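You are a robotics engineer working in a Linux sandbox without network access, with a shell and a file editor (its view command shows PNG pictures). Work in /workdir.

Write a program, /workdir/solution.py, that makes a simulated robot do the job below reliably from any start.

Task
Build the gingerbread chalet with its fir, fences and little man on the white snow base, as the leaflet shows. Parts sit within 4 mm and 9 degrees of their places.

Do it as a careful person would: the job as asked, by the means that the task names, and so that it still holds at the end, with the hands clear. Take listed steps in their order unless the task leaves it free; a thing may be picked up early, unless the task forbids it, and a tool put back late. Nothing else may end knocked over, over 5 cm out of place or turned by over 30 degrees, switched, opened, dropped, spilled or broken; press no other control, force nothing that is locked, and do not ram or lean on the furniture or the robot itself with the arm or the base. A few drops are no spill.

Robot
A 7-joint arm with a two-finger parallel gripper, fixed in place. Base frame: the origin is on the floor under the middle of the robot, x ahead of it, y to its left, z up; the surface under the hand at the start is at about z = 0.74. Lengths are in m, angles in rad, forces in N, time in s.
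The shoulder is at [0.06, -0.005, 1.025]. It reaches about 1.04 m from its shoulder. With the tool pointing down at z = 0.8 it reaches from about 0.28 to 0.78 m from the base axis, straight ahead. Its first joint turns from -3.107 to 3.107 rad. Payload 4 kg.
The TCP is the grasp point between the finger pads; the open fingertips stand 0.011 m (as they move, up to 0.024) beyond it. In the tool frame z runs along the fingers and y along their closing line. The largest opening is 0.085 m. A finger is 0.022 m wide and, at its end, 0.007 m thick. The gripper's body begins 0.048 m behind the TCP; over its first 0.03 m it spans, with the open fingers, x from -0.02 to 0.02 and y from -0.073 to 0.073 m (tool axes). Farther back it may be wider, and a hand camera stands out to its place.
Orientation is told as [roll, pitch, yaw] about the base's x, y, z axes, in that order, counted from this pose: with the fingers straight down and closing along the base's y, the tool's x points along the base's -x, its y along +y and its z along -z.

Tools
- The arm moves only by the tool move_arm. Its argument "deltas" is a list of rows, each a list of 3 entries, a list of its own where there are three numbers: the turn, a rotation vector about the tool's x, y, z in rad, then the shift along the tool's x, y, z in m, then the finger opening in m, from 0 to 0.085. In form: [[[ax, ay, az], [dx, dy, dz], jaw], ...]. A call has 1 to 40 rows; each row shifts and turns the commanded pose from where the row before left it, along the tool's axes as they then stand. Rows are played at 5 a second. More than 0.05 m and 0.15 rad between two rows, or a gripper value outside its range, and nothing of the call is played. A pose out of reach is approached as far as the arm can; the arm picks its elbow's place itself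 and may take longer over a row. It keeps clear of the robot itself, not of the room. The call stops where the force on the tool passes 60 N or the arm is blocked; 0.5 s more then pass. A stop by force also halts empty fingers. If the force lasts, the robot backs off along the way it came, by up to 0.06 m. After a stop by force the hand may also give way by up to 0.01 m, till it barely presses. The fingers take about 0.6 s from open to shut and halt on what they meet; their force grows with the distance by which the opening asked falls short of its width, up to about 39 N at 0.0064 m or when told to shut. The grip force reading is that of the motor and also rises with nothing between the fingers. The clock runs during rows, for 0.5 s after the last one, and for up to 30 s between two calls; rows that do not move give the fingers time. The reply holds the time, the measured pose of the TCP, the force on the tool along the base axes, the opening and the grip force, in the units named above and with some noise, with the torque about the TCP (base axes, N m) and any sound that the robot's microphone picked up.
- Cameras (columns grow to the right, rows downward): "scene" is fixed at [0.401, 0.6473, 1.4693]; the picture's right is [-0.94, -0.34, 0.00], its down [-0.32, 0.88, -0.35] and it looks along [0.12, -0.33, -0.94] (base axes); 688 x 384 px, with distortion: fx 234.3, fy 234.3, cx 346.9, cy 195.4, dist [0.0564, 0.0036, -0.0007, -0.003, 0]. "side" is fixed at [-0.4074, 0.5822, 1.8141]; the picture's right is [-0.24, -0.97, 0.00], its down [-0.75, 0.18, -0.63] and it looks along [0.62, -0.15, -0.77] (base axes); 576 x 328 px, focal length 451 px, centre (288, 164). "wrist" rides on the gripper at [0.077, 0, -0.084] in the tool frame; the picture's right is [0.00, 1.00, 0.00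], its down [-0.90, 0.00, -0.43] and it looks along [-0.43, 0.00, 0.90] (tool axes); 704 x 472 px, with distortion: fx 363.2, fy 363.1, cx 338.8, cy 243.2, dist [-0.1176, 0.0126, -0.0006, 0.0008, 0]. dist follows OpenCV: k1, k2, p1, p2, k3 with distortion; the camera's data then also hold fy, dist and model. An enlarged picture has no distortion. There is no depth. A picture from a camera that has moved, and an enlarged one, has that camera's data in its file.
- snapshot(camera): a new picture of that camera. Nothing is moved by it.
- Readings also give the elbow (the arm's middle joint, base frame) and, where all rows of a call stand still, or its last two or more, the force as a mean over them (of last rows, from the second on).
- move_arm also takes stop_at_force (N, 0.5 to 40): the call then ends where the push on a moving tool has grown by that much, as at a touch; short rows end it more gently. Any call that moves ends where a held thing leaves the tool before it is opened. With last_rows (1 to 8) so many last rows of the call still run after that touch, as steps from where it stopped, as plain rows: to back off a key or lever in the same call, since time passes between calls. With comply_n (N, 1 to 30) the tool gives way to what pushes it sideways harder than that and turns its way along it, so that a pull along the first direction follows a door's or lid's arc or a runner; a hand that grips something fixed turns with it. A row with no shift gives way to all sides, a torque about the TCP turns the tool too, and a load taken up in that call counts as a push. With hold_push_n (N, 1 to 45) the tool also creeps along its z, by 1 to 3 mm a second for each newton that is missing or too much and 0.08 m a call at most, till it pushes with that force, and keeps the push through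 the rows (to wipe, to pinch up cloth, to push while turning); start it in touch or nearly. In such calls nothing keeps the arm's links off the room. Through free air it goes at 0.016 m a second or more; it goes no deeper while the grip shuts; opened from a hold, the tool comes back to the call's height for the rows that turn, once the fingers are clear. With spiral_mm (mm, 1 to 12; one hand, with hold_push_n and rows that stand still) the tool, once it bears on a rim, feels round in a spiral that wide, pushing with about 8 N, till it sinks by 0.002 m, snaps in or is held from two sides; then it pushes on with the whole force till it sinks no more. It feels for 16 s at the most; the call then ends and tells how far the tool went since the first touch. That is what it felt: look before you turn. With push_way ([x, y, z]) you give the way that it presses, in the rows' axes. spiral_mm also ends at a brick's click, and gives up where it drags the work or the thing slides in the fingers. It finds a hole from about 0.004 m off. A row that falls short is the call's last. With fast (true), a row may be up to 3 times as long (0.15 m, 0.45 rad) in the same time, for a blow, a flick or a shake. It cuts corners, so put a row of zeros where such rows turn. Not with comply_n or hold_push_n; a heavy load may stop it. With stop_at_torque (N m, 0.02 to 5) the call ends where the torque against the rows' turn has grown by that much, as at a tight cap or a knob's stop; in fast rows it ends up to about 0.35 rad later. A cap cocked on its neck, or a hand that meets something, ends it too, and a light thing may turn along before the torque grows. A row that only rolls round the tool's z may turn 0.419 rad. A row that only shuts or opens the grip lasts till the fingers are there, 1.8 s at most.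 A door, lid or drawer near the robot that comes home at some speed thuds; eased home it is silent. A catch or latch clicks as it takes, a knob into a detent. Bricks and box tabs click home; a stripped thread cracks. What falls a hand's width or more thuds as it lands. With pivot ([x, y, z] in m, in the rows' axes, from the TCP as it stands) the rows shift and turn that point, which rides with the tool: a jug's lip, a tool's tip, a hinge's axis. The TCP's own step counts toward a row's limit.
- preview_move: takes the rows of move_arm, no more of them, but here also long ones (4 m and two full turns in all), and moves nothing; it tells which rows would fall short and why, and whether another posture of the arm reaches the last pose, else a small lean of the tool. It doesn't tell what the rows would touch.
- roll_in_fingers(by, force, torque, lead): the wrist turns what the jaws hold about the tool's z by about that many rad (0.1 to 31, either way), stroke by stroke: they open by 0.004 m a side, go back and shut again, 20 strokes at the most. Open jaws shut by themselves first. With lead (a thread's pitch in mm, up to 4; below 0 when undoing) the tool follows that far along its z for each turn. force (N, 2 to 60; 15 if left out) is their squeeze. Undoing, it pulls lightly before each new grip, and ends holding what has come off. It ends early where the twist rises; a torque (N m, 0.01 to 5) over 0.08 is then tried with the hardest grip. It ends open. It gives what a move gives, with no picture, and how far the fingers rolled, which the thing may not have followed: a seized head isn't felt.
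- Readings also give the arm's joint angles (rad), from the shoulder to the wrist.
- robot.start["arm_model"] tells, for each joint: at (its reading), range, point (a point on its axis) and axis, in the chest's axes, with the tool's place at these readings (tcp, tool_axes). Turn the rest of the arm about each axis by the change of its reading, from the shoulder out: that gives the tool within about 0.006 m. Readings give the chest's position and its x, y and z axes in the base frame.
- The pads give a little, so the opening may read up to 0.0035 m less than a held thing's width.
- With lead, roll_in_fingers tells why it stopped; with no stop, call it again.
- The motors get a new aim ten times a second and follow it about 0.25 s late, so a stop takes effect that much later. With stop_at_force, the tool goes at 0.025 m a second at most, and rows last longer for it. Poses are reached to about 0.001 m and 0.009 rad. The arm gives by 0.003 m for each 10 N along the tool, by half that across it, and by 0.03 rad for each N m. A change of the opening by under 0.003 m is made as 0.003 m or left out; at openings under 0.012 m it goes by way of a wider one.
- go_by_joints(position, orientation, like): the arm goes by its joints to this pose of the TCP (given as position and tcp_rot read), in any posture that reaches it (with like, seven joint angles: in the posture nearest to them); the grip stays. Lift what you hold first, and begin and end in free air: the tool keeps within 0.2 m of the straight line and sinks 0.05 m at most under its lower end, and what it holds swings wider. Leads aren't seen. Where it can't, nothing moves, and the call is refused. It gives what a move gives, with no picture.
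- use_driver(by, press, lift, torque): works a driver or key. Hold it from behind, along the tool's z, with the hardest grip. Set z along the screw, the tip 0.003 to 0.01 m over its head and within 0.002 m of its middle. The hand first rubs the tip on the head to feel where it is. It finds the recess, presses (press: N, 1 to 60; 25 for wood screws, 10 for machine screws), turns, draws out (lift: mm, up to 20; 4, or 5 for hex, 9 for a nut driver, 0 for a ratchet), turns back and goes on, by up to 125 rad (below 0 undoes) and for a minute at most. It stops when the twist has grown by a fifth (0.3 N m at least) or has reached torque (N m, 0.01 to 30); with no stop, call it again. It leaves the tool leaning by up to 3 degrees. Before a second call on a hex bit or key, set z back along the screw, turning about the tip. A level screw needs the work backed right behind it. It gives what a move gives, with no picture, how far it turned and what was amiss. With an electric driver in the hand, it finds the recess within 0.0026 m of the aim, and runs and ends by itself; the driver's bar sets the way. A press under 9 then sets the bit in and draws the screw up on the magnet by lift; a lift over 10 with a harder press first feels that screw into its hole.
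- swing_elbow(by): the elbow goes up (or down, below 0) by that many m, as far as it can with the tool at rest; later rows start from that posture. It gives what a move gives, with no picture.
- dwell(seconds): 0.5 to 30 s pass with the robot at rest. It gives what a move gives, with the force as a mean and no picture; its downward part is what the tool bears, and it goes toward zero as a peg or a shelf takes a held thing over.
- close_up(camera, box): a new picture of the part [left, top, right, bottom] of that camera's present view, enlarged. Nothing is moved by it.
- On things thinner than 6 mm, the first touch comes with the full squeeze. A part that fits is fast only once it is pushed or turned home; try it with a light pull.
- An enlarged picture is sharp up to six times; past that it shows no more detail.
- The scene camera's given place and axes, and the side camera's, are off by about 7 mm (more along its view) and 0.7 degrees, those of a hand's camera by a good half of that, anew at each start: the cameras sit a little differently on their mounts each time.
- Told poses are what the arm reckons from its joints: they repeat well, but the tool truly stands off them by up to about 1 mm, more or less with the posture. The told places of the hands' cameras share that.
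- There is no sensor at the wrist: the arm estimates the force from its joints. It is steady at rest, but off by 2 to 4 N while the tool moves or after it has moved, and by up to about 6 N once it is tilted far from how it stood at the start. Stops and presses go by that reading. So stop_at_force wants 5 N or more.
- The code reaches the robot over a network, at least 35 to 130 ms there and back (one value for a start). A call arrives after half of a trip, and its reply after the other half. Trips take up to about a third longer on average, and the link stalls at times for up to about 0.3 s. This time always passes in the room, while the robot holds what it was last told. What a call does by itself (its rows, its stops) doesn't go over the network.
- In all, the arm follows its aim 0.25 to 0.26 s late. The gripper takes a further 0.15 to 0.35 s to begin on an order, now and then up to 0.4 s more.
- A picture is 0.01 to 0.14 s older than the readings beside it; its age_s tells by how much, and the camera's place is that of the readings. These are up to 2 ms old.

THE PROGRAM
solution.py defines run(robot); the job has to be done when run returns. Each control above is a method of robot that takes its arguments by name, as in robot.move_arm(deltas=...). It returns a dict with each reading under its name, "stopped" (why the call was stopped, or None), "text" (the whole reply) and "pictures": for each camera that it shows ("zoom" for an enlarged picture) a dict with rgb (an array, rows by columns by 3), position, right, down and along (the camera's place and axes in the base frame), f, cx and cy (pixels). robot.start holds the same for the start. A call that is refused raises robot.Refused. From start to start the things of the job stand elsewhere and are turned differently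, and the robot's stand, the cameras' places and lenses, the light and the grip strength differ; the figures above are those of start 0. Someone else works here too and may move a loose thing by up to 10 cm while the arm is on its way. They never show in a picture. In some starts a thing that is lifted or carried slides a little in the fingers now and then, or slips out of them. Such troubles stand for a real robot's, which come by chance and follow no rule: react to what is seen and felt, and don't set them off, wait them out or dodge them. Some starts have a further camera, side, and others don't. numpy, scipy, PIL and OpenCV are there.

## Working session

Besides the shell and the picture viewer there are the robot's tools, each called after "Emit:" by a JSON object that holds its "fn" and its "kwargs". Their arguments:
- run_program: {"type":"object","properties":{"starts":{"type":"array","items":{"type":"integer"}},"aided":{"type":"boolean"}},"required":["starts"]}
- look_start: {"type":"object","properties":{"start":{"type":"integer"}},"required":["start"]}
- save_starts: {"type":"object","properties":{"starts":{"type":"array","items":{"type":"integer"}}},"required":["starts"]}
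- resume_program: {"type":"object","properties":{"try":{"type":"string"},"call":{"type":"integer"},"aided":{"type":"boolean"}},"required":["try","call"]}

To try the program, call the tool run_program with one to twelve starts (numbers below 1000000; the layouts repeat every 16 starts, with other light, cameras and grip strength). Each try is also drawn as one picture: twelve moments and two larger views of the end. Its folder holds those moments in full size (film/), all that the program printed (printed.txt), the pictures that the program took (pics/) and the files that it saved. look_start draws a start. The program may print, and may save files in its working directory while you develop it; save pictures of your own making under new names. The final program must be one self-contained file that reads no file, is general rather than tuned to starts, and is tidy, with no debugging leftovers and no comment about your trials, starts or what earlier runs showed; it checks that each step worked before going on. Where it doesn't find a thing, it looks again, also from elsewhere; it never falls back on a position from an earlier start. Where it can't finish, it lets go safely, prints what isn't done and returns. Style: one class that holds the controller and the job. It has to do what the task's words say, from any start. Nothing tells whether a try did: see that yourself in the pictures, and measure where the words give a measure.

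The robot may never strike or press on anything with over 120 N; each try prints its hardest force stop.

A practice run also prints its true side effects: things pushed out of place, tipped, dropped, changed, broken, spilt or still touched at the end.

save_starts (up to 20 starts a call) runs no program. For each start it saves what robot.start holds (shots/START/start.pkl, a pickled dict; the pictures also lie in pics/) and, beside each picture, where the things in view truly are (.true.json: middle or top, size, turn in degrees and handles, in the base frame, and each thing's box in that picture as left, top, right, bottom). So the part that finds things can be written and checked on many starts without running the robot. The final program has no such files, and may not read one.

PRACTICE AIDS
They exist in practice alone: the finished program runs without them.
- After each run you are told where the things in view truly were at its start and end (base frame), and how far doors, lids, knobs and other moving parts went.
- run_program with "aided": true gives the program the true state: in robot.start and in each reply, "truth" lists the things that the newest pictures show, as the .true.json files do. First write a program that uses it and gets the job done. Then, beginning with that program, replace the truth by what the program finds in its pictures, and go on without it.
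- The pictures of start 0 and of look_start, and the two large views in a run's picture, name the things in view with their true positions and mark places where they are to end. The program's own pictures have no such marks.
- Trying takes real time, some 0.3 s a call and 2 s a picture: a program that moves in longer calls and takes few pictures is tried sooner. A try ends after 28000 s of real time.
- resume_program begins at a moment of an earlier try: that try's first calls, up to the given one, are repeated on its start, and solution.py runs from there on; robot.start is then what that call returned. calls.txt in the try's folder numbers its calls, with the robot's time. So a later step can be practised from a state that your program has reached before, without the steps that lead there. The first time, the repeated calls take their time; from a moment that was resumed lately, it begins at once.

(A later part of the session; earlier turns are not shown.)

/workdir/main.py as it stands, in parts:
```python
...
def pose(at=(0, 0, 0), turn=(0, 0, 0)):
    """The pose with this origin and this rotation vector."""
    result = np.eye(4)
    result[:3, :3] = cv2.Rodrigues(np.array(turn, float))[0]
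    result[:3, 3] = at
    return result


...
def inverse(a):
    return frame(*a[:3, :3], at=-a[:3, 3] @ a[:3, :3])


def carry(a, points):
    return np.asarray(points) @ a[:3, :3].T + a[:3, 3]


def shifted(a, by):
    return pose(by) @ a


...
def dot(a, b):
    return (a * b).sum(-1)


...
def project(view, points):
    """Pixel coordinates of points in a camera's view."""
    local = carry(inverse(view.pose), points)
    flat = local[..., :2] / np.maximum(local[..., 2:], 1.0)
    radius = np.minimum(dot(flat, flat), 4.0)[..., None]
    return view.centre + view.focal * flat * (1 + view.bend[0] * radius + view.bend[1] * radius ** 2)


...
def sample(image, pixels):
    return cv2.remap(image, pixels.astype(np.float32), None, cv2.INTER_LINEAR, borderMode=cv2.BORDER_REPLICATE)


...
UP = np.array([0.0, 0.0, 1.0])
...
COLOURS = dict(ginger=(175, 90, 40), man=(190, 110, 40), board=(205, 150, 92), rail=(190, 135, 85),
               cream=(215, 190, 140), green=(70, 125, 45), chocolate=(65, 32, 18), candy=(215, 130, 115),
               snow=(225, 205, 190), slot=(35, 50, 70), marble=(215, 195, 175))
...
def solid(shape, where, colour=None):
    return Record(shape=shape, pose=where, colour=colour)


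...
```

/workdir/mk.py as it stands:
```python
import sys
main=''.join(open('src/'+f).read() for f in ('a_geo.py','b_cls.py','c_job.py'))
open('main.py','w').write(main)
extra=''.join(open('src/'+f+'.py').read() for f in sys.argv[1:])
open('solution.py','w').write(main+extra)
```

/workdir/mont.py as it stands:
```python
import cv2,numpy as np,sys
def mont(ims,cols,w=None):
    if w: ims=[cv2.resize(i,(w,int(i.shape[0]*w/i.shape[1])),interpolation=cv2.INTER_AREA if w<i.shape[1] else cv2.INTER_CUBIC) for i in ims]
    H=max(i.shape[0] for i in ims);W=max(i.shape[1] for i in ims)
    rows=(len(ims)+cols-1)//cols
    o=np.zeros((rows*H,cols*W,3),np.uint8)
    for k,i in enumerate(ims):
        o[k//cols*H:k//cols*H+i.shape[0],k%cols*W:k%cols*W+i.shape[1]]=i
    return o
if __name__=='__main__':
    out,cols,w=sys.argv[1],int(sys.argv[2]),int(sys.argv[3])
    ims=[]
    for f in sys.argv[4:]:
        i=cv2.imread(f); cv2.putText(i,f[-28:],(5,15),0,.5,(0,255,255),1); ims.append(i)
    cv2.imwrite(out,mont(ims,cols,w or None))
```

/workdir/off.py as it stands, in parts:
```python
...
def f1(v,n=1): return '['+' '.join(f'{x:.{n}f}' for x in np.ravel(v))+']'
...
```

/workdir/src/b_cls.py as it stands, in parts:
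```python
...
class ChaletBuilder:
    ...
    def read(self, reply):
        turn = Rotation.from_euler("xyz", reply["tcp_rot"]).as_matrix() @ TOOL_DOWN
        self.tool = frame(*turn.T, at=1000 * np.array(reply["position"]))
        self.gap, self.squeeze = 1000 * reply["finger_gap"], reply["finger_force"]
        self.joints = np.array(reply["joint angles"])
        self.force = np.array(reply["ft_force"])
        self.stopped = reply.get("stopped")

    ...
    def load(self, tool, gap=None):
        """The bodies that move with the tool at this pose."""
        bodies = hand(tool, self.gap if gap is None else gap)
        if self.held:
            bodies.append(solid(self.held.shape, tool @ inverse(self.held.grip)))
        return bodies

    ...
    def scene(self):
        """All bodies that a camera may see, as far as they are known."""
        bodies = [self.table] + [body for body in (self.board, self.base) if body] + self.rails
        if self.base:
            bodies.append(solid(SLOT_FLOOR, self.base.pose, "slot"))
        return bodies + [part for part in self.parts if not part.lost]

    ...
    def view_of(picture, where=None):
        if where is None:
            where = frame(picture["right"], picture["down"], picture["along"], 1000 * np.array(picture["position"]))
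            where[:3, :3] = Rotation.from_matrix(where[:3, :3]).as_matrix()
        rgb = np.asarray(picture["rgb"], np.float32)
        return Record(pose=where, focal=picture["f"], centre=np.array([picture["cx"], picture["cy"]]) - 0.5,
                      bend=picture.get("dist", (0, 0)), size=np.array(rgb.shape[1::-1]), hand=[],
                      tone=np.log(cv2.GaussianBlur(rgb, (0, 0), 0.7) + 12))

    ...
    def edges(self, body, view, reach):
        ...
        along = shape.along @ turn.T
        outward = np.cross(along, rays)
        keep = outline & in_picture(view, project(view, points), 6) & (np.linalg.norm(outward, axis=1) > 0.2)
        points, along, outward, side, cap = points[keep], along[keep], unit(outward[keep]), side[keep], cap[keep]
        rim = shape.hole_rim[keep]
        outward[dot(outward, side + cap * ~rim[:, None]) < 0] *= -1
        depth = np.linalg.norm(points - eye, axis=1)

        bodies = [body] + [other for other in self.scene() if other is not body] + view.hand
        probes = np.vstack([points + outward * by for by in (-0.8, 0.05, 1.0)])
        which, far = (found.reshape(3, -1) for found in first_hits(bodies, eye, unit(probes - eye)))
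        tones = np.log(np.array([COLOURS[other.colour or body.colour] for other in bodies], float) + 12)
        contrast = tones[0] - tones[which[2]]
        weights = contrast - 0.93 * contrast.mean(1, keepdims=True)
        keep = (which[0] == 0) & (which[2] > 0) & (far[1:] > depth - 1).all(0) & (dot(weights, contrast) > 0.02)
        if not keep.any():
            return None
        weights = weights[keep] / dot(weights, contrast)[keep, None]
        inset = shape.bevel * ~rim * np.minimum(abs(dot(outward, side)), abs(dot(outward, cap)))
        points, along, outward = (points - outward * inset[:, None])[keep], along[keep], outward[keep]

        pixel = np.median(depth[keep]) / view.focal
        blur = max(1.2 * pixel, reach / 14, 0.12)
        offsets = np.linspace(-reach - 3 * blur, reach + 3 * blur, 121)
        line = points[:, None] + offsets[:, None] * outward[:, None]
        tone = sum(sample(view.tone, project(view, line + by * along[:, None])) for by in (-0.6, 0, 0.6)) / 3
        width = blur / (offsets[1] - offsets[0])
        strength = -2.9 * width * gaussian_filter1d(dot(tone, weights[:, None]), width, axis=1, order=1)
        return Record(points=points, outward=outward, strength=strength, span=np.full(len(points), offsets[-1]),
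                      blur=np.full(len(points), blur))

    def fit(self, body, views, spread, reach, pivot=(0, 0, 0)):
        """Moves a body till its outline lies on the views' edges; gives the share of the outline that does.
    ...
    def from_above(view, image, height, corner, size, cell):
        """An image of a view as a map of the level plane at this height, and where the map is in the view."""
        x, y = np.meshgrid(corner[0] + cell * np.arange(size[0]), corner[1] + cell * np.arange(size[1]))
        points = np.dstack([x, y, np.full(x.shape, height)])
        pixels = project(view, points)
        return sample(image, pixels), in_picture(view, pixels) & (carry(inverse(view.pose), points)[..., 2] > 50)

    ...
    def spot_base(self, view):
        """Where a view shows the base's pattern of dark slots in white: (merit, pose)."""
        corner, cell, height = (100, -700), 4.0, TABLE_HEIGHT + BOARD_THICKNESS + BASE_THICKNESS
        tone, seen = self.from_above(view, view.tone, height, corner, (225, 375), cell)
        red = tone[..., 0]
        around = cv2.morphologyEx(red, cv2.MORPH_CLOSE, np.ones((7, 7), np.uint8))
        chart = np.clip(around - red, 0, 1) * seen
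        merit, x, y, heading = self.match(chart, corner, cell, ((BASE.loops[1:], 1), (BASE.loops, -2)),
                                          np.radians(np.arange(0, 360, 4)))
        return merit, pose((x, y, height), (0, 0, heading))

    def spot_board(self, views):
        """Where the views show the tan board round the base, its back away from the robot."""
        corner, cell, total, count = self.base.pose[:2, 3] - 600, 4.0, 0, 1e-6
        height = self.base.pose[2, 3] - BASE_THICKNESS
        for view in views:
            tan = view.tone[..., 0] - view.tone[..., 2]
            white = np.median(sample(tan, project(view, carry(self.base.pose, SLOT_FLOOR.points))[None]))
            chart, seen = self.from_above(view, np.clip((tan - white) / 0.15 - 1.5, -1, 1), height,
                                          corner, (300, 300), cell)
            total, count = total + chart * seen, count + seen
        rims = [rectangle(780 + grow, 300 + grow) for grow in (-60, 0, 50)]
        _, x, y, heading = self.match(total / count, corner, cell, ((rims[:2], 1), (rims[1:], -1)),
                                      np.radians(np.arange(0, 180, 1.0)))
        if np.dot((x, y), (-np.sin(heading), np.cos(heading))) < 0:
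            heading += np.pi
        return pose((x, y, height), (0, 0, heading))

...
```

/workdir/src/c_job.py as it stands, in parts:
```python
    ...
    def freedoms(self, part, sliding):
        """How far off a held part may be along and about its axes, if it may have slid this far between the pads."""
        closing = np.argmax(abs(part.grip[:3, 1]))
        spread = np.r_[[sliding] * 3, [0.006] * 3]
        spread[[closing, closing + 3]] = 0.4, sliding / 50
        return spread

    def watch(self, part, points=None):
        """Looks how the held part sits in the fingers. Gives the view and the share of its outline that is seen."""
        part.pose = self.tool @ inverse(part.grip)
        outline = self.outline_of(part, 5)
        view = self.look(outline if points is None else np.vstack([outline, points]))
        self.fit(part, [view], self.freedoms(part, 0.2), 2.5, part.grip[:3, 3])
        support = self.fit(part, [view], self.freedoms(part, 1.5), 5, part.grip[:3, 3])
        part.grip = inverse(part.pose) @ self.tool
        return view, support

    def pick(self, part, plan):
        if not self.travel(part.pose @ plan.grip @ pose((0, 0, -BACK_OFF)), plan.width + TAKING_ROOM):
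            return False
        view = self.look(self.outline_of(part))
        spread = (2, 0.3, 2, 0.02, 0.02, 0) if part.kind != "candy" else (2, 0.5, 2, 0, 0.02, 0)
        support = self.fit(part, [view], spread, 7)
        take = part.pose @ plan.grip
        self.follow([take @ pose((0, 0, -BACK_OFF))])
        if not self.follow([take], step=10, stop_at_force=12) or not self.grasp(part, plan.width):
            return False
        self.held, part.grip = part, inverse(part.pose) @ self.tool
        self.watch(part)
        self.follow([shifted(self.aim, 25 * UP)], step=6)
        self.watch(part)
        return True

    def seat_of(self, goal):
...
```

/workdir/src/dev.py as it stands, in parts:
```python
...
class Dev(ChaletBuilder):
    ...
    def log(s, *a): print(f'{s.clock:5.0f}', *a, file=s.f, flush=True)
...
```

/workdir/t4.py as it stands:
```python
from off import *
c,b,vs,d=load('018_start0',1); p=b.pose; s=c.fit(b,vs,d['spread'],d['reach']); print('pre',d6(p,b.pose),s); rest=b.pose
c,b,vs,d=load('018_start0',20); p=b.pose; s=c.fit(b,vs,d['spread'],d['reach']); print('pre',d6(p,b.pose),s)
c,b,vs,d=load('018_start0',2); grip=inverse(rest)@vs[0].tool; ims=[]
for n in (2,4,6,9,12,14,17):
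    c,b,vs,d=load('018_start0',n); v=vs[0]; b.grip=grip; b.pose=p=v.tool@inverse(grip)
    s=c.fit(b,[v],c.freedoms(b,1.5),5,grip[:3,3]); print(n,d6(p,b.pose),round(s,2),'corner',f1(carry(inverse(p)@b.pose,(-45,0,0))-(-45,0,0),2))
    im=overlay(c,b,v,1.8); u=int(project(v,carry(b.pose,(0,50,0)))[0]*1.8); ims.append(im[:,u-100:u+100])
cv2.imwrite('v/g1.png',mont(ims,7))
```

View /workdir/v/g1.png

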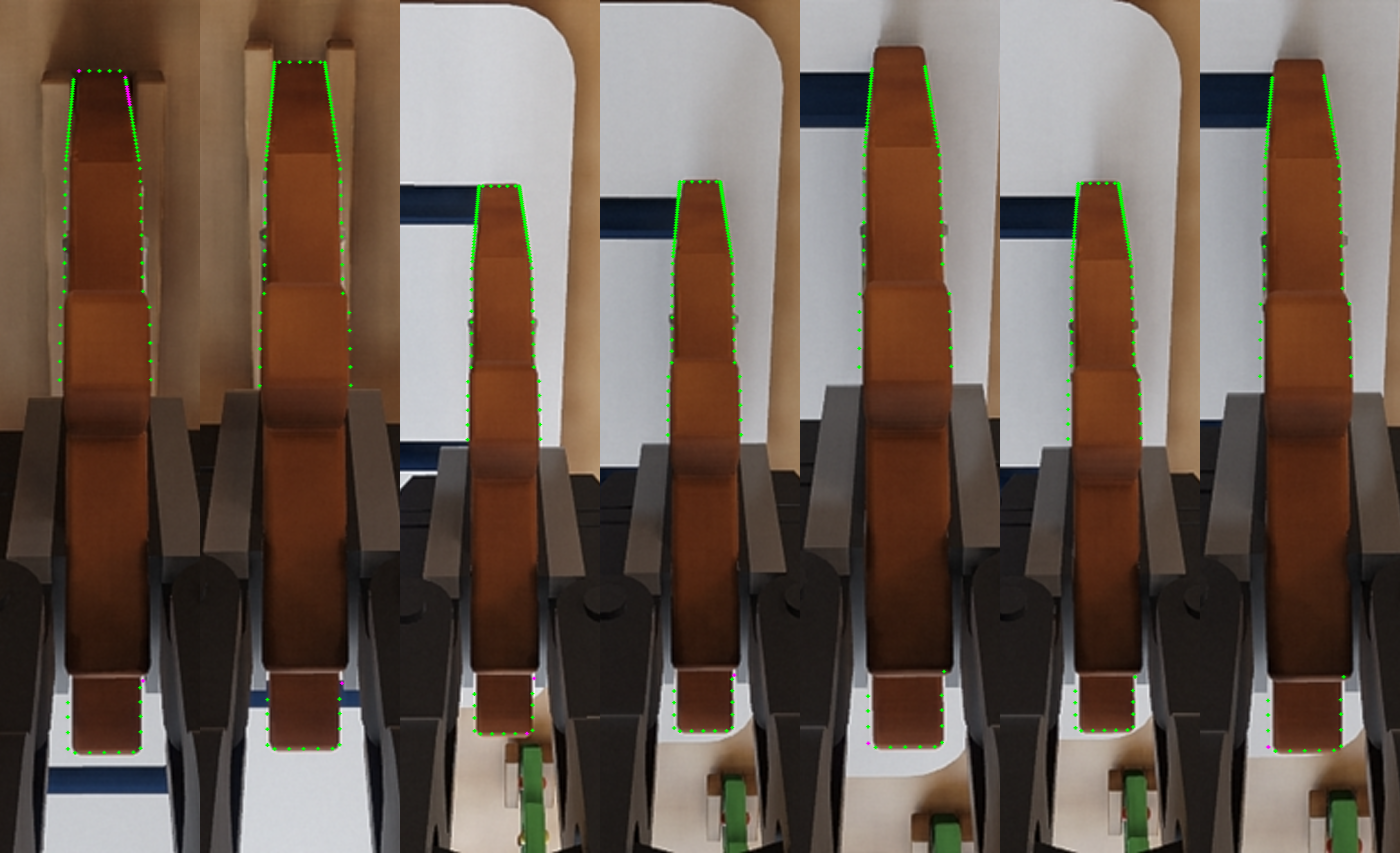

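```bash
cd /workdir && python3 - <<'E'
s=open('src/b_cls.py').read()
s=s.replace("""                      tone=np.log(cv2.GaussianBlur(rgb, (0, 0), 0.7) + 12))""","""                      light=cv2.GaussianBlur(rgb, (0, 0), 0.7) + 12)""")
s=s.replace("""        tones = np.log(np.array([COLOURS[other.colour or body.colour] for other in bodies], float) + 12)
        contrast = tones[0] - tones[which[2]]
""","""        tones = np.array([COLOURS[other.colour or body.colour] for other in bodies]) + 12.0
        contrast = 2 * (tones[0] - tones[which[2]]) / (tones[0] + tones[which[2]])
""")
s=s.replace("""        tone = sum(sample(view.tone, project(view, line + by * along[:, None])) for by in (-0.6, 0, 0.6)) / 3
        width = blur / (offsets[1] - offsets[0])
        strength = -2.9 * width * gaussian_filter1d(dot(tone, weights[:, None]), width, axis=1, order=1)
""","""        light = sum(sample(view.light, project(view, line + by * along[:, None])) for by in (-0.6, 0, 0.6))
        width = blur / (offsets[1] - offsets[0])
        sides = np.clip(np.arange(121) + np.rint([[-2.5 * width], [2.5 * width]]).astype(int), 0, 120)
        level = gaussian_filter1d(light, width / 2, axis=1)[:, sides].mean(1)
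        strength = -2.9 * width * dot(gaussian_filter1d(light, width, axis=1, order=1) / level, weights[:, None])
""")
s=s.replace("""        tone, seen = self.from_above(view, view.tone, height, corner, (225, 375), cell)
        red = tone[..., 0]
""","""        red, seen = self.from_above(view, np.log(view.light[..., 0]), height, corner, (225, 375), cell)
""")
s=s.replace("tan = view.tone[..., 0] - view.tone[..., 2]","tan = np.log(view.light[..., 0] / view.light[..., 2])")
open('src/b_cls.py','w').write(s)
E
grep -n "tone" src/*.py; python3 mk.py dev exp1
cat >> t4.py <<'E'
for n in (9,12,14,17):
    c,b,vs,d=load('018_start0',n); v=vs[0]; p=v.tool@inverse(grip)
    print(n,f1(v.tool[:3,3]),f1(carry(inverse(c.base.pose)@p,[(-45,0,0),(45,0,0)])),f1(c.base.pose[:3,3]), 'rest',f1(rest[:3,3]), f1(grip[:3,3]))
E
python3 t4.py
```

```text
src/b_cls.py:244:        tones = np.array([COLOURS[other.colour or body.colour] for other in bodies]) + 12.0
src/b_cls.py:245:        contrast = 2 * (tones[0] - tones[which[2]]) / (tones[0] + tones[which[2]])
pre [1.17 0.05 0.45][-2 1 0] 0.925619933769466
pre [1.11 0.03 0.41][-1 1 -0] 0.8876535626153689
2 [0.10 0.46 0.65][-6 -1 3] 0.73 corner [0.10 0.33 0.61]
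4 [0.15 -0.19 -0.01][0 -0 -12] 0.87 corner [0.15 0.34 -0.02]
6 [0.60 -0.56 -0.00][-1 1 -6] 0.88 corner [0.60 -0.27 0.04]
9 [0.52 -0.25 0.06][-1 -0 -6] 0.85 corner [0.52 0.02 0.04]
12 [1.63 -0.40 0.37][-5 1 12] 0.92 corner [1.63 -0.94 0.42]
14 [-0.47 -0.10 0.44][-6 1 -17] 0.82 corner [-0.46 0.69 0.48]
17 [1.50 -0.54 0.50][-6 -1 9] 0.93 corner [1.50 -0.95 0.45]
9 [469.8 415.1 869.7] [-81.1 70.1 7.3 8.8 70.7 2.6] [442.2 343.4 777.9] rest [322.0 505.3 751.5] [0.3 87.0 -0.1]
12 [470.4 414.5 861.8] [-79.4 69.8 -0.9 10.5 70.2 -4.5] [442.4 343.3 777.6] rest [322.0 505.3 751.5] [0.3 87.0 -0.1]
14 [470.8 414.7 867.9] [-79.2 70.4 5.2 10.7 70.8 1.6] [442.4 343.3 777.6] rest [322.0 505.3 751.5] [0.3 87.0 -0.1]
17 [470.0 414.7 863.0] [-77.5 70.5 -1.1 12.4 70.8 -2.1] [442.4 343.1 777.7] rest [322.0 505.3 751.5] [0.3 87.0 -0.1]
```

```bash
cd /workdir && python3 - <<'E'
s=open('src/b_cls.py').read()
s=s.replace("""        bodies = [body] + [other for other in self.scene() if other is not body] + view.hand
""","""        sink = UP * -4.5 * (body is self.held)  # a held part may stand higher in a slot than is thought
        bodies = [solid(other.shape, shifted(other.pose, sink), other.colour)
                  for other in self.scene() if other is not body]
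        bodies = [body] + bodies + view.hand
""")
open('src/b_cls.py','w').write(s)
s=open('src/c_job.py').read()
s=s.replace("""        self.fit(part, [view], self.freedoms(part, 0.2), 2.5, part.grip[:3, 3])
""","")
s=s.replace("""            self.watch(part)
            rise = (goal.stance @ grip @ inverse(part.grip) @ inverse(goal.stance))[1, 3]
            if rise < 1.2:
                return True
""","""            _, support = self.watch(part)
            corners = part.shape.corners
            pushed = (carry(grip @ inverse(part.grip), corners) - corners) @ goal.stance[1, :3]
            if abs(pushed).max() < 1.4 and support > 0.6:
                return True
""")
open('src/c_job.py','w').write(s)
E
python3 mk.py dev exp1; python3 t4.py | head -9
```

```text
pre [1.17 0.05 0.45][-2 1 0] 0.925619933769466
pre [1.11 0.03 0.41][-1 1 -0] 0.8876535626153689
2 [0.27 -0.26 0.68][-7 -1 8] 0.71 corner [0.28 -0.61 0.66]
4 [0.15 -0.19 -0.01][0 -0 -12] 0.87 corner [0.15 0.34 -0.02]
6 [0.60 -0.56 -0.00][-1 1 -6] 0.89 corner [0.60 -0.27 0.04]
9 [0.52 -0.26 0.08][-1 -1 -6] 0.84 corner [0.52 0.01 0.06]
12 [1.36 -0.29 0.47][-6 1 10] 0.76 corner [1.37 -0.74 0.52]
14 [-0.48 -0.09 0.45][-6 1 -18] 0.82 corner [-0.48 0.70 0.49]
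17 [1.62 -0.59 0.44][-6 -1 10] 0.75 corner [1.62 -1.02 0.41]
```

Emit:
{"fn": "resume_program", "kwargs": {"try": "010_start0", "call": 38}}

```text
start 0: the program ran to its end; ended at 991 s after 757 calls; force stops 0; side effects: none; picture: runs/019_start0/film.png
truly, at the start (base frame, m): snow base middle [0.442, 0.343, 0.765], turned -45.0 degrees; gingerbread gable middle [0.322, 0.506, 0.805], turned -45.0 degrees; gingerbread wall middle [0.244, 0.428, 0.781], turned -45.0 degrees; gingerbread roof middle [0.223, 0.576, 0.791], turned -45.0 degrees; white chocolate fence middle [0.619, 0.095, 0.772], turned -45.0 degrees; gingerbread gable middle [0.361, 0.544, 0.805], turned -45.0 degrees; gingerbread wall middle [0.283, 0.467, 0.781], turned -45.0 degrees; gingerbread roof middle [0.265, 0.619, 0.791], turned -45.0 degrees; white chocolate fence middle [0.658, 0.134, 0.772], turned -45.0 degrees; candy stick middle [0.173, 0.527, 0.766], turned -116.0 degrees; chocolate door middle [0.697, 0.173, 0.779], turned -45.0 degrees; fir half with a split top middle [0.594, 0.233, 0.79], turned -45.0 degrees; fir half with a split foot middle [0.633, 0.272, 0.799], turned -45.0 degrees; gingerbread man middle [0.534, 0.173, 0.787], turned -45.0 degrees; chalet board middle [0.435, 0.336, 0.752], turned -45.0 degrees
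truly, at the end (base frame, m): snow base middle [0.442, 0.343, 0.765], turned -45.0 degrees; gingerbread gable middle [0.47, 0.414, 0.819], turned -44.0 degrees; gingerbread wall middle [0.47, 0.357, 0.795], turned -135.0 degrees; gingerbread roof middle [0.464, 0.364, 0.847], turned 45.0 degrees; white chocolate fence middle [0.336, 0.35, 0.792], turned -45.0 degrees; gingerbread gable middle [0.414, 0.357, 0.819], turned -46.0 degrees; gingerbread wall middle [0.276, 0.459, 0.779], turned -45.0 degrees; gingerbread roof middle [0.387, 0.457, 0.782], turned 45.0 degrees; white chocolate fence middle [0.404, 0.282, 0.792], turned -46.0 degrees; candy stick middle [0.428, 0.398, 0.863], turned 135.0 degrees; chocolate door middle [0.404, 0.348, 0.793], turned -45.0 degrees; fir half with a split top middle [0.522, 0.313, 0.804], turned -45.0 degrees; fir half with a split foot middle [0.521, 0.312, 0.813], turned 45.0 degrees; gingerbread man middle [0.461, 0.252, 0.801], turned -45.0 degrees; chalet board middle [0.435, 0.336, 0.752], turned -45.0 degrees; chalet leaflet middle [0.624, 0.587, 0.873], turned -51.0 degrees
resumed keys ['0.81 times; it has an f, cx and cy of its own', 'arm_model', 'chest axes', 'chest position', 'clock', 'elbow', 'finger_force', 'finger_gap', 'ft_force', 'joint angles', 'pictures', 'position', 'stopped', 'tcp_rot', 'text', 'wrist_torque']
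```

View /workdir/runs/019_start0/film.png

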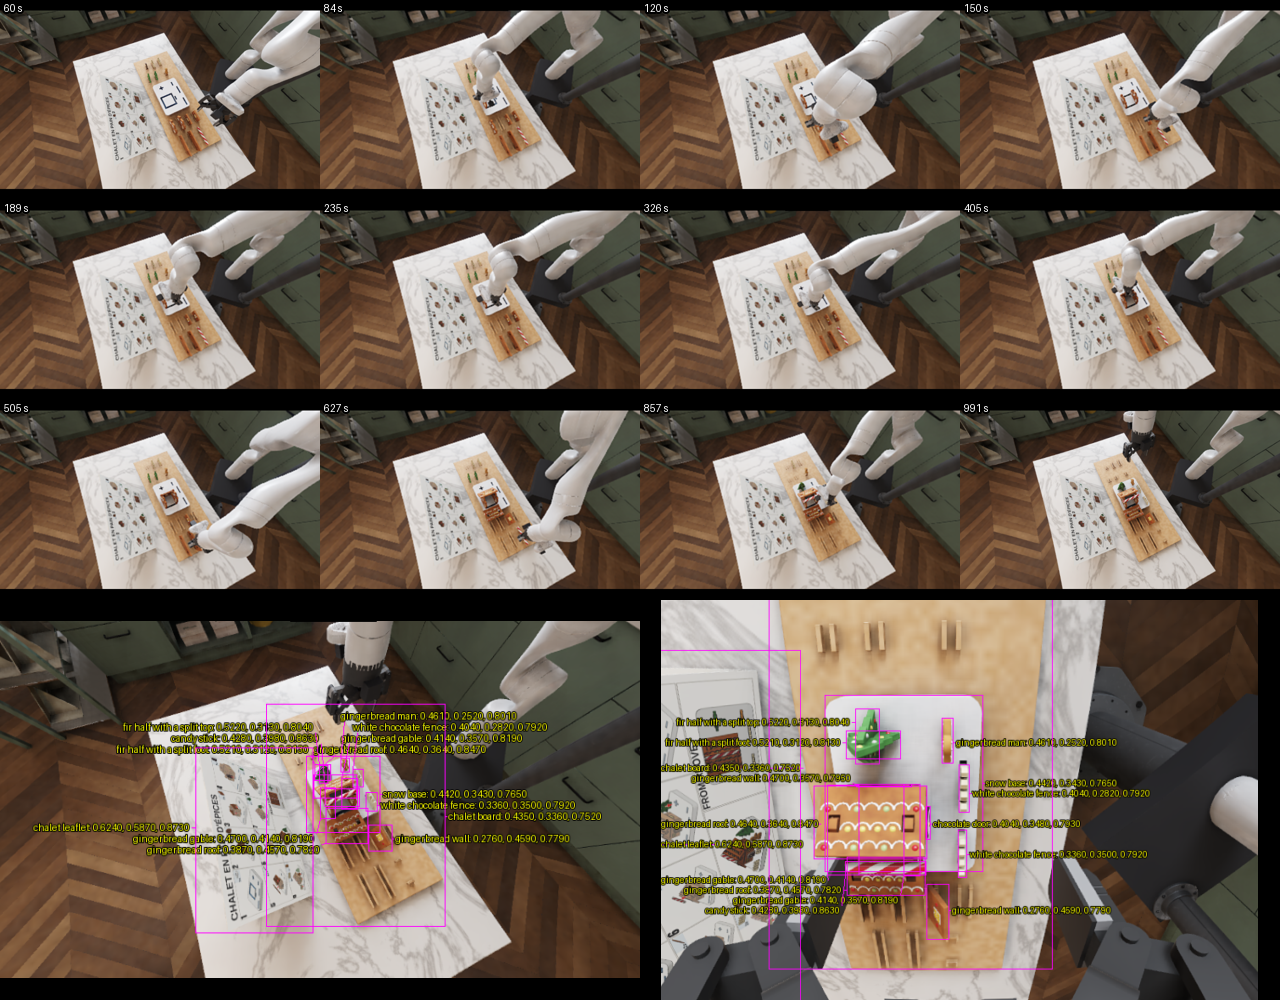

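```bash
cd /workdir && grep -v "fit.*\*\| base " runs/019_start0/log.txt | cut -c1-150 | head -120
```

```text
   60 PICK c0 gable [0 87 0] [0.00 -1.00 0.00] [-1.00 0.00 0.00] cost 0.01 True real 1
   68 fit1 L[1] gable 0.94/107 [1.17 0.08 0.30][1 0 -0]
   73  grasp True 9.7/3.6
   73  watch 0.51 [0.04 -0.00 0.63][-6 3 4] F [0.9 0.9 -2.3] 9.7/3.6
   75  watch 0.87 [0.05 -0.30 -0.53][6 -3 -13] F [-0.1 -0.1 -1.4] 9.7/3.9
   75 PUT c11 gable
   83  watch 0.73 [2.52 -1.13 -0.15][2 -0 20] F [0.7 1.0 -2.2] 9.7/4.0
   84  watch 0.72 [-0.48 0.08 0.01][0 -0 -7] F [0.5 0.8 -1.2] 9.7/3.7
   84  THREAD c17 12.0
   90  settle 4 [0.4 -0.2 0.4] [5 0 0] F [0.7 0.8 -1.9]
   94  watch 0.89 [0.16 0.03 0.21][-3 0 -5] F [0.4 -0.5 -1.1] 9.7/4.5
   94  THREAD -> True
   98 fit9 L[7] gable 1.00/105 [-0.04 -0.54 0.39][1 2 1]
   98 PUT -> True
   98 PICK c28 gable [0 87 0] [0.00 -1.00 0.00] [-1.00 0.00 0.00] cost 0.01 True real 40
  103 fit10 L[8] gable 0.84/106 [0.94 0.03 0.32][-1 0 -0]
  117  grasp True 9.9/2.1 9.9/1.7 9.9/0.4 9.9/0.4 9.7/4.4
  117  watch 0.71 [0.07 0.53 0.86][-7 3 0] F [0.9 0.6 -2.4] 9.7/4.4
  118  watch 0.86 [0.07 -0.52 -0.41][5 -6 -13] F [-0.4 -0.3 -2.8] 9.7/4.9
  118 PUT c46 gable
  128  watch 0.82 [0.01 -0.31 -0.02][1 1 -7] F [0.1 0.5 -2.7] 9.7/5.1
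  129  watch 0.88 [0.34 -0.21 -0.12][1 -0 0] F [1.9 0.4 -2.5] 9.7/5.4
  129  THREAD c52 12.0
  135  settle 4 [0.1 0.2 0.4] [-3 3 -4] F [1.5 -0.2 -1.9]
  140  watch 0.86 [1.02 -0.29 -0.02][-0 0 7] F [0.5 1.3 -1.2] 9.7/5.3
  140  THREAD -> True
  144 fit18 L[14] gable 1.00/108 [-0.26 0.01 -0.07][-1 -1 4]
  144 PUT -> True
  144 PICK c63 wall [0 53 0] [0.00 -1.00 0.00] [-1.00 0.00 0.00] cost 0.01 True real 93
  150 fit19 L[15] wall 0.64/129 [1.08 0.01 -0.29][14 3 0]
  166  grasp True 9.7/2.0 9.9/1.5 9.9/1.3 9.9/0.8 8.7/34.1
  166  watch 0.54 [-0.09 0.95 0.39][-1 3 -1] F [0.2 0.1 -1.3] 8.7/34.1
  167 TEXT stopped in row 2: the held thing left the tool; the commanded pose is now the measured one | None []
  167  mv c82 False [282.1 467.3 810.6] err [-0.9 0.8 -19.0][-2 2 3] F [1.0 0.8 -2.6] gap 10.8 0.9 {}
  167  watch 0.32 [-1.57 -0.55 0.24][-5 -1 -16] F [1.0 0.8 -2.6] 10.8/0.9
  167 PUT c83 wall
  178  watch 0.00 [0.00 0.00 -0.00][0 -0 -0] F [0.6 -1.0 -2.6] 9.9/0.1
  179  watch 0.00 [0.00 -0.00 -0.00][-0 -0 -0] F [1.6 -0.1 -1.9] 9.9/0.0
  179  THREAD c90 88
  184  settle 5 [0.1 0.4 0.7] [1 2 2] F [1.1 -0.3 -1.6]
  186  watch 0.00 [-0.00 -0.00 -0.00][-0 -0 -0] F [1.9 -0.3 0.1] 9.9/0.1
  187  watch 0.00 [0.00 0.00 -0.00][0 -0 -0] F [-0.2 -1.1 -1.8] 9.9/0.1
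  189  settle 1 [0.0 -0.5 -0.1] [2 3 3] F [0.4 -1.2 -1.8]
  191  watch 0.00 [-0.00 -0.00 -0.00][-0 -0 -0] F [-0.4 -0.5 -1.6] 9.9/0.0
  192  watch 0.00 [-0.00 -0.00 0.00][0 -0 -0] F [1.5 0.6 -2.5] 9.9/0.0
  197  settle 5 [-0.7 0.2 -0.2] [2 3 3] F [0.3 0.6 -1.0]
  199  watch 0.00 [-0.00 -0.00 -0.00][-0 0 -0] F [0.1 -0.2 -1.5] 9.9/0.0
  200  watch 0.00 [0.00 -0.00 -0.00][0 -0 -0] F [0.5 0.0 -1.6] 9.9/0.1
  202  settle 1 [0.2 -0.0 0.5] [3 3 3] F [0.4 -0.2 -1.2]
  204  watch 0.00 [-0.00 -0.00 0.00][-0 -0 -0] F [0.3 0.3 -0.7] 9.9/0.1
  205  watch 0.00 [-0.00 -0.00 -0.00][-0 -0 -0] F [1.0 0.1 -2.0] 9.9/0.0
  208  settle 3 [-0.1 -0.4 -0.1] [3 4 3] F [0.9 -0.8 -2.0]
  210  watch 0.00 [0.00 0.00 -0.00][0 -0 -0] F [1.5 -0.4 -0.8] 9.9/0.0
  211  watch 0.00 [0.00 -0.00 -0.00][0 -0 -0] F [-0.9 0.1 -1.8] 9.9/0.0
  216  settle 4 [0.1 -0.5 0.0] [3 4 3] F [0.2 0.7 -1.0]
  217  watch 0.00 [0.00 -0.00 -0.00][-0 -0 0] F [-0.4 0.3 -0.9] 9.9/0.1
  218  watch 0.00 [-0.00 -0.00 -0.00][-0 -0 -0] F [-0.1 -1.2 -1.0] 9.9/0.0
  221  settle 1 [0.3 -0.3 0.4] [4 4 3] F [0.2 -1.0 -0.5]
  222  watch 0.00 [0.00 -0.00 -0.00][0 0 0] F [-0.7 0.9 -0.6] 9.9/0.0
  224  watch 0.00 [0.00 -0.00 -0.00][0 -0 -0] F [-0.7 0.0 -1.9] 9.9/0.1
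  224  THREAD -> False
  224  THREAD c145 72
  226  settle 1 [0.3 -0.5 0.4] [4 4 3] F [1.3 -1.2 -0.1]
  228  watch 0.00 [0.00 0.00 -0.00][0 -0 0] F [0.3 -0.2 -1.7] 9.9/0.1
  229  watch 0.00 [0.00 -0.00 -0.00][0 -0 -0] F [-0.1 -1.0 -1.0] 9.9/0.1
  231  settle 1 [0.4 -0.5 0.2] [4 5 4] F [-0.4 -0.6 -1.2]
  232  watch 0.00 [0.00 0.00 -0.00][0 -0 0] F [0.1 1.3 -1.4] 9.9/0.1
  234  watch 0.00 [0.00 -0.00 -0.00][0 -0 -0] F [0.2 0.4 -1.3] 9.9/0.1
  236  settle 1 [-0.1 0.4 0.3] [-3 1 2] F [0.3 1.0 -1.2]
  237  watch 0.12 [0.00 0.00 -0.55][3 -3 -0] F [0.9 -1.7 -0.9] 9.9/0.1
  238  watch 0.01 [0.00 0.00 -0.05][0 -0 -0] F [0.8 -0.3 -2.3] 9.9/0.1
  242  settle 3 [0.1 0.3 0.2] [1 3 4] F [1.0 0.2 -2.6]
  244  watch 0.11 [0.00 0.00 -0.59][4 -3 -0] F [0.3 0.2 -0.5] 9.9/0.0
  245  watch 0.01 [0.00 0.00 -0.05][0 -0 -0] F [0.5 -0.2 -0.7] 9.9/0.0
  250  settle 5 [0.2 -0.7 -0.0] [2 -2 1] F [-0.3 -0.1 -1.0]
  252  watch 0.00 [0.00 0.00 -0.00][0 -0 -0] F [-0.9 0.5 -1.0] 9.9/0.1
  253  watch 0.00 [0.00 0.00 -0.00][0 -0 -0] F [0.7 0.0 -0.4] 9.9/0.0
  258  settle 4 [0.4 0.4 0.0] [0 -2 0] F [0.5 0.9 -2.2]
  259  watch 0.00 [0.00 -0.00 -0.00][0 -0 0] F [0.4 -1.1 -1.6] 9.9/0.1
  260  watch 0.00 [0.00 0.00 -0.00][0 -0 0] F [0.8 -0.5 -1.3] 9.9/0.0
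  266  settle 5 [0.3 -0.1 0.2] [0 -2 2] F [0.1 -0.5 -0.7]
  268  watch 0.00 [0.00 0.00 -0.00][0 -0 0] F [-0.4 0.8 -1.0] 9.9/0.0
  269  watch 0.00 [0.00 0.00 -0.00][0 -0 -0] F [0.1 0.1 -0.9] 9.9/0.1
  269  THREAD -> False
  269  THREAD c200 12.0
  274  settle 2 [0.2 0.4 0.2] [-2 -3 3] F [1.1 1.1 -0.7]
  278  watch 0.30 [-0.00 -0.00 -0.44][-1 4 -0] F [0.9 -0.4 -1.1] 9.9/0.1
  279  watch 0.56 [-0.06 -0.05 -0.19][-0 -4 -1] F [0.2 0.2 -0.6] 9.9/0.1
  282  settle 1 [0.1 -0.1 0.5] [-1 2 6] F [1.3 0.2 -1.0]
  285  watch 0.43 [0.01 -0.00 -0.82][-2 -5 0] F [0.6 0.4 -1.4] 9.9/0.0
  287  watch 0.59 [-0.14 -0.11 0.13][-0 0 -1] F [-0.2 -0.3 -1.8] 9.9/0.1
  293  settle 5 [-0.5 0.5 -0.1] [1 -1 1] F [0.7 0.8 -0.2]
  296  watch 0.43 [0.00 -0.00 -0.31][-1 -1 0] F [-0.4 0.0 -1.4] 9.9/0.0
  297  watch 0.64 [-0.48 -0.37 -0.03][-1 2 -4] F [0.9 0.1 -2.5] 9.9/0.1
  303  settle 4 [-0.4 0.3 0.1] [4 0 5] F [1.4 -0.8 -0.5]
  306  watch 0.58 [-0.02 -0.00 -0.88][-1 7 -0] F [-0.1 0.0 -2.0] 9.9/0.0
  308  watch 0.62 [0.60 0.47 0.01][0 1 5] F [1.0 0.2 -2.6] 9.9/0.0
  314  settle 5 [1.1 -0.6 -0.6] [1 -2 5] F [1.4 0.1 0.1]
  317  watch 0.50 [-0.00 -0.00 0.05][-0 1 0] F [1.3 0.4 -2.5] 9.9/0.1
  318  watch 0.53 [-0.11 -0.09 -0.03][-1 1 -1] F [-0.1 0.8 -3.1] 9.9/0.0
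  323  settle 3 [0.5 -0.2 0.2] [-3 -0 4] F [1.6 0.1 -1.6]
  326  watch 0.49 [-0.02 -0.00 -0.07][-1 4 -0] F [1.7 0.3 -0.5] 9.9/0.1
  328  watch 0.48 [-0.16 -0.12 -0.04][-1 1 -1] F [0.2 0.4 -1.5] 9.9/0.1
  333  settle 4 [-0.3 0.2 0.3] [4 0 4] F [1.7 1.2 -1.2]
  336  watch 0.50 [-0.01 -0.00 -0.23][-1 3 -0] F [0.3 0.9 -1.8] 9.9/0.1
  338  watch 0.54 [-0.38 -0.29 -0.04][-0 1 -3] F [0.8 0.9 -1.7] 9.9/0.0
  338  THREAD -> False
  342 fit89 L[62] wall 0.62/37 [-0.00 0.00 0.13][-10 -0 0]
  342 PUT -> True
  342 PICK c263 wall [0 53 0] [0.00 -1.00 0.00] [-1.00 0.00 0.00] cost 0.01 True real 264
  352 fit90 L[63] wall 0.73/132 [1.18 0.02 1.48][-17 1 0]
  362  grasp True 9.9/0.5 9.9/0.7 9.7/4.6
  362  watch 0.83 [0.42 -0.89 0.02][2 -6 8] F [0.3 2.1 -0.1] 9.7/4.6
  363  watch 0.94 [0.18 -0.06 0.03][-0 2 2] F [1.3 -0.3 -1.4] 9.7/4.4
  363 PUT c277 wall
  372  watch 0.67 [-0.23 0.17 0.20][0 4 -2] F [1.5 0.3 -1.7] 9.7/4.8
  373  watch 0.59 [-0.08 0.12 -0.06][1 2 -1] F [1.4 -0.2 -2.3] 9.7/4.2
  373  THREAD c283 88
  376  settle 2 [0.3 -0.3 0.4] [-2 1 1] F [1.0 0.4 -1.9]
  378  watch 0.69 [0.02 -0.07 -0.09][1 1 0] F [-0.4 -0.7 -1.4] 9.7/4.2
```

```bash
cd /workdir && grep -v "fit.*\*\| base \|settle" runs/019_start0/log.txt | cut -c1-110 | awk '$1>=378' | sed 's/ F \[.*\] / /' | head -150
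```

```text
  378  watch 0.69 [0.02 -0.07 -0.09][1 1 0] 9.7/4.2
  378  THREAD -> True
  378  THREAD c288 72
  384  watch 0.77 [0.05 -0.04 -0.01][-0 0 1] 9.7/4.1
  384  THREAD -> True
  384  THREAD c295 12.0
  394  watch 0.59 [-0.00 -0.00 0.14][0 -2 0] 9.7/4.8
  396  watch 0.82 [0.17 0.12 0.08][0 -2 1] 9.7/4.9
  405  watch 0.59 [-0.00 -0.00 0.04][0 -2 -0] 9.7/4.7
  407  watch 0.88 [0.06 0.04 0.06][-0 -2 0] 9.7/4.6
  415  watch 0.55 [-0.00 0.00 -0.05][-0 -0 0] 9.7/5.0
  417  watch 0.92 [-0.02 -0.01 0.06][-0 -0 -0] 9.7/4.6
  420  mv c326 False [461.3 364.2 839.2] err [1.4 -1.7 3.6][2 5 3] gap 9.7 5.1 {}
  420  THREAD -> False
  425 fit108 L[76] wall 0.92/50 [-0.00 0.00 -0.11][-2 -1 -0]
  425 PUT -> True
  425 PICK c330 door [0 51 13] [0.00 -0.94 -0.34] [0.00 0.34 -0.94] cost 3.00 True real 371
  437 fit109 L[77] door 0.73/28 [0.68 0.00 -0.51][3 -5 -0]
  444  grasp True 28.1/1.5 28.1/3.4
  444  watch 0.58 [0.15 -0.29 0.16][-4 -1 0] 28.1/3.4
  445  watch 0.60 [0.04 0.05 0.12][-2 -0 0] 28.1/3.8
  445 PUT c343 door
  455  watch 1.00 [0.06 0.02 -0.30][6 -0 0] 28.1/3.4
  457  watch 1.00 [0.04 0.01 -0.18][4 -0 0] 28.1/3.4
  457  THREAD c349 12.0
  466  watch 0.00 [-0.00 -0.00 0.00][-0 0 -0] 28.1/2.9
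  467  watch 1.00 [-0.05 0.20 0.28][5 0 -0] 28.1/3.1
  475  watch 0.94 [0.02 0.23 0.20][8 -0 0] 28.1/2.8
  475  THREAD -> True
  479 fit120 L[85] door 0.42/28 [0.04 0.00 -0.58][-7 -2 -1]
  479 PUT -> True
  479 PICK c364 roof [0 79 0] [0.00 -1.00 0.00] [1.00 0.00 -0.00] cost 0.01 True real 440
  491 fit121 L[86] roof 0.66/124 [0.99 -0.02 0.22][2 4 -0]
  505  grasp True 8.0/2.3 8.0/0.8 8.0/0.4 7.6/5.4
  505  watch 0.33 [0.05 -0.00 0.56][-0 3 0] 7.6/5.4
  506  watch 0.38 [-0.28 -0.00 0.08][0 -2 -0] 7.6/4.6
  506 PUT c382 roof
  516  watch 0.92 [-0.41 -0.22 -0.19][2 -3 19] 7.6/4.8
  518  watch 0.96 [-0.02 -0.07 -0.20][2 -3 2] 7.6/5.1
  518  THREAD c388 9
  525  watch 0.95 [0.66 -0.12 -0.05][1 -2 9] 7.6/4.9
  525  THREAD -> True
  528 fit129 L[92] roof 1.00/60 [0.48 -0.77 -0.09][-3 2 -2]
  528 PUT -> True
  528 PICK c400 roof [67 48 0] [-0.42 -0.91 0.00] [0.91 -0.42 0.00] cost 1.45 True real 502
  539 fit130 L[93] roof 0.32/200 [-0.00 0.00 -0.68][13 0 0]
  544  grasp True 8.0/3.2
  544  watch 0.39 [-0.00 0.00 0.10][0 0 -0] 8.0/3.2
  546  watch 0.27 [-0.00 -0.00 0.32][-5 0 0] 8.0/2.8
  546 PUT c410 roof
  555  watch 0.04 [0.00 0.00 -0.14][1 -0 -0] 7.1/0.1
  556  watch 0.21 [-0.81 1.08 -0.02][0 -0 -9] 7.1/0.1
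  556  THREAD c416 9
  563  watch 0.29 [-1.41 1.91 0.44][-3 1 -16] 7.1/0.1
  564  watch 0.16 [-1.32 1.80 0.16][-1 0 -15] 7.1/0.1
  568  watch 0.32 [-1.47 2.03 0.42][-3 1 -17] 7.1/0.0
  570  watch 0.28 [0.21 -0.30 -0.20][1 -0 2] 7.1/0.2
  575  watch 0.10 [-0.11 0.15 0.01][-0 0 -1] 7.1/0.0
  576  watch 0.15 [0.57 -0.80 0.06][-0 0 7] 7.1/0.1
  579  watch 0.10 [-0.32 0.45 0.00][-0 -0 -4] 7.1/0.0
  580  watch 0.25 [0.96 -1.32 0.03][-0 0 11] 7.1/0.1
  587  watch 0.22 [-1.48 2.05 0.25][-1 0 -17] 7.1/0.2
  588  watch 0.31 [0.36 -0.49 -0.21][1 -0 4] 7.1/0.1
  595  watch 0.33 [-1.03 1.44 0.22][-1 0 -12] 7.1/0.0
  596  watch 0.16 [-0.09 0.12 0.27][-1 0 -1] 7.1/0.0
  600  watch 0.15 [0.08 -0.11 0.04][-0 0 1] 7.1/0.1
  602  watch 0.26 [0.58 -0.80 0.08][-0 0 7] 7.1/0.0
  602  THREAD -> False
  606 fit158 L[112] roof 0.03/101 [0.00 0.00 -0.77][-4 5 0]
  606 PUT -> True
  606 PICK c478 candy [0 23 0] [0.00 -1.00 0.00] [0.00 0.00 -1.00] cost 0.11 True real 579
  623 fit159 L[113] candy 0.85/72 [-0.45 -0.17 1.12][0 1 0]
  632  grasp True 12.9/2.6 12.9/3.0 12.9/3.7
  632  watch 0.84 [-0.80 -0.07 0.04][1 -2 -4] 12.9/3.7
  634  watch 0.82 [-0.07 -0.08 0.00][1 -1 -0] 12.9/3.8
  634 PUT c493 candy
  641  watch 0.56 [-0.02 -0.23 -0.05][6 0 -0] 12.9/3.8
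  643  watch 0.57 [0.00 0.20 -0.14][-5 -0 0] 12.9/3.9
  647 fit166 L[118] candy 0.15/72 [-1.09 0.69 1.03][1 2 -0]
  647 PUT -> True
  647 PICK c503 lower_fir [0 63 0] [0.00 -1.00 0.00] [1.00 0.00 -0.00] cost 0.08 True real 619
  656 fit167 L[119] lower_fir 0.83/88 [0.41 -0.01 -0.10][-1 1 -0]
  668  grasp True 8.0/1.4 8.0/6.0
  668  watch 1.00 [1.25 0.06 0.60][-0 -2 12] 8.0/6.0
  669  watch 0.76 [0.06 -0.06 -0.10][4 1 0] 8.0/6.1
  669 PUT c519 lower_fir
  671  watch 0.85 [-0.16 -0.02 -0.04][1 0 -2] 8.0/5.7
  672  watch 0.89 [0.03 0.04 -0.02][1 0 1] 8.0/5.9
  672  THREAD c523 12.0
  683  watch 0.86 [0.28 -0.06 -0.03][1 0 2] 8.0/5.4
  683  THREAD -> True
  687 fit175 L[125] lower_fir 0.97/88 [-0.12 0.49 0.83][2 0 5]
  687 PUT -> True
  687 PICK c534 upper_fir [0 106 0] [0.00 -1.00 0.00] [1.00 0.00 -0.00] cost 0.11 True real 675
  689 fit176 L[126] upper_fir 0.82/78 [0.06 0.00 0.19][-1 -2 0]
  700  grasp True 8.0/1.3 8.0/4.8
  700  watch 0.98 [1.35 -0.36 -0.04][6 2 7] 8.0/4.8
  702  watch 1.00 [0.03 -0.01 -0.09][2 0 0] 8.0/5.5
  702 PUT c548 upper_fir
  710  watch 0.97 [0.07 -0.03 0.02][-0 -0 0] 8.0/5.2
  712  watch 0.84 [0.21 0.04 0.09][-1 -0 2] 8.0/4.9
  712  THREAD c554 76
  721  watch 0.86 [-0.14 -0.02 0.21][-2 -1 -1] 8.0/5.2
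  721  THREAD -> True
  721  THREAD c562 32
  729  watch 0.96 [0.30 0.01 0.12][-2 -1 2] 8.0/5.2
  729  THREAD -> True
  729  THREAD c567 12.0
  735  watch 0.65 [0.08 -0.00 0.07][-0 -0 1] 8.0/5.1
  735  THREAD -> True
  739 fit186 L[134] upper_fir 0.89/46 [-0.10 1.64 -0.17][0 1 13]
  739 PUT -> True
  739 PICK c576 fence [0 40 0] [0.00 -1.00 0.00] [0.00 0.00 -1.00] cost 0.30 True real 743
  749 fit187 L[135] fence 0.73/96 [0.87 0.01 -0.19][8 0 -0]
  769  grasp True 55.9/2.5 55.9/0.6 55.9/2.5 55.9/1.4 55.9/2.6 55.9/0.8 55.9/2.6 55.7/3.7
  769  watch 0.45 [-0.34 -0.54 0.71][-5 -1 -2] 55.7/3.7
  771  watch 0.45 [-0.42 0.07 -1.44][45 -1 -3] 55.7/3.2
  771 PUT c600 fence
  782  watch 0.63 [-0.00 -0.41 1.44][-33 -1 -0] 55.7/3.4
  783  watch 0.62 [0.24 -1.11 0.39][12 1 1] 55.7/3.4
  783  THREAD c606 12.0
  792  watch 0.31 [0.03 -0.05 0.04][0 -0 0] 55.7/3.3
  793  watch 0.60 [-0.07 -0.13 0.57][-14 2 -1] 55.7/3.5
  802  watch 0.32 [-0.01 0.08 -0.19][2 -1 -0] 55.7/4.0
  803  watch 0.59 [-0.02 -0.05 0.29][-7 1 -1] 55.7/3.2
  812  watch 0.34 [0.04 0.16 -0.09][-2 -1 0] 55.7/3.5
  813  watch 0.59 [-0.02 -0.19 0.13][-1 0 -1] 55.7/2.9
  824  watch 0.58 [-0.05 0.32 0.02][-4 1 -1] 55.7/3.8
  825  watch 0.62 [0.03 -0.20 -0.03][4 0 -0] 55.7/4.0
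  835  watch 0.29 [-0.07 0.17 -0.25][4 -1 -1] 55.7/4.5
  836  watch 0.58 [0.03 -0.20 0.48][-10 0 -1] 55.7/3.7
  847  watch 0.29 [-0.04 0.17 -0.11][-3 -1 -0] 55.7/3.3
  848  watch 0.60 [0.06 -0.04 0.14][-3 -0 0] 55.7/3.0
  857  watch 0.34 [-0.07 0.17 -0.10][-1 -1 -1] 55.7/4.0
  858  watch 0.60 [0.07 -0.14 0.14][-2 0 -0] 55.7/3.4
  858  THREAD -> False
  863 fit215 L[154] fence 0.27/90 [-0.87 0.83 0.31][4 -2 16]
  863 PUT -> True
  863 PICK c666 fence [0 40 0] [0.00 -1.00 0.00] [0.00 0.00 -1.00] cost 0.30 True real 884
  874 fit216 L[155] fence 0.77/94 [1.12 -0.08 0.14][4 -0 -0]
  897  grasp True 55.9/1.1 55.9/2.6 55.9/1.0 55.9/2.5 55.9/1.2 55.9/3.1 55.9/0.6 55.9/2.8 55.7/3.8
  897  watch 0.17 [0.05 -1.42 -1.58][7 1 0] 55.7/3.8
  898  watch 0.32 [0.04 0.01 1.95][-22 0 0] 55.7/3.4
  898 PUT c692 fence
  909  watch 0.38 [0.01 -0.80 0.78][-26 -1 1] 55.7/3.0
  910  watch 0.37 [-0.05 -0.39 -0.02][3 1 -1] 55.7/3.7
  910  THREAD c698 12.0
  921  watch 0.08 [0.01 -0.06 -0.04][0 0 -0] 55.7/3.1
  923  watch 0.37 [0.03 0.15 -0.06][4 -0 0] 55.7/3.9
  925  mv c709 False [391.8 280.7 823.6] err [-3.6 1.9 -0.2][-5 -4 -2] gap 55.7 3.3 {}
```

```bash
cd /workdir/runs/019_start0 && grep -n "L\[9[3-6]\]\|L\[13[5-9]\]\|L\[140\]\|TEXT" log.txt | cut -c1-140; python3 ../../mont.py ../../v/g1.png 3 520 L016.png L017.png L063.png L094.png L095.png L096.png F187.jpg F190.jpg F194.jpg; sed -n '76,86p;405,418p' calls.txt | cut -c1-150
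```

```text
48:  167 TEXT stopped in row 2: the held thing left the tool; the commanded pose is now the measured one | None []
290:  539 fit130 L[93] roof 0.32/200 [-0.00 0.00 -0.68][13 0 0]
292:  544 fit131 L[94] roof* 0.39/32 [-0.00 0.00 0.10][0 0 -0]
294:  546 fit132 L[95] roof* 0.27/32 [-0.00 -0.00 0.32][-5 0 0]
297:  555 fit133 L[96] roof* 0.04/26 [0.00 0.00 -0.14][1 -0 -0]
299:  555 fit134 L[96] base 0.51/141 [-1.39 0.58 0.03][-0 0 -5]
418:  749 fit187 L[135] fence 0.73/96 [0.87 0.01 -0.19][8 0 -0]
420:  769 fit188 L[136] fence* 0.45/66 [-0.34 -0.54 0.71][-5 -1 -2]
422:  771 fit189 L[137] fence* 0.45/98 [-0.42 0.07 -1.44][45 -1 -3]
425:  782 fit190 L[138] fence* 0.63/97 [-0.00 -0.41 1.44][-33 -1 -0]
427:  782 fit191 L[138] base 0.85/116 [-0.39 0.21 0.15][-0 0 -5]
428:  783 fit192 L[139] fence* 0.62/97 [0.24 -1.11 0.39][12 1 1]
430:  783 fit193 L[139] base 0.89/59 [-0.14 -0.15 0.03][-0 0 3]
433:  792 fit194 L[140] fence* 0.31/82 [0.03 -0.05 0.04][0 -0 0]
76 110.3 s move_arm
77 111.5 s move_arm
78 112.7 s move_arm
79 113.7 s move_arm
80 114.8 s move_arm
81 115.8 s move_arm
82 116.8 s move_arm
83 116.8 s close_up
84 118.5 s move_arm
85 118.6 s close_up
86 120.2 s move_arm
405 488.6 s move_arm
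406 490.7 s move_arm
407 490.8 s close_up
408 491.6 s move_arm
409 494.4 s move_arm
410 495.6 s move_arm
411 496.7 s move_arm
412 497.9 s move_arm
413 499.1 s move_arm
414 500.2 s move_arm
415 501.2 s move_arm
416 502.4 s move_arm
417 503.6 s move_arm
418 504.7 s move_arm
```

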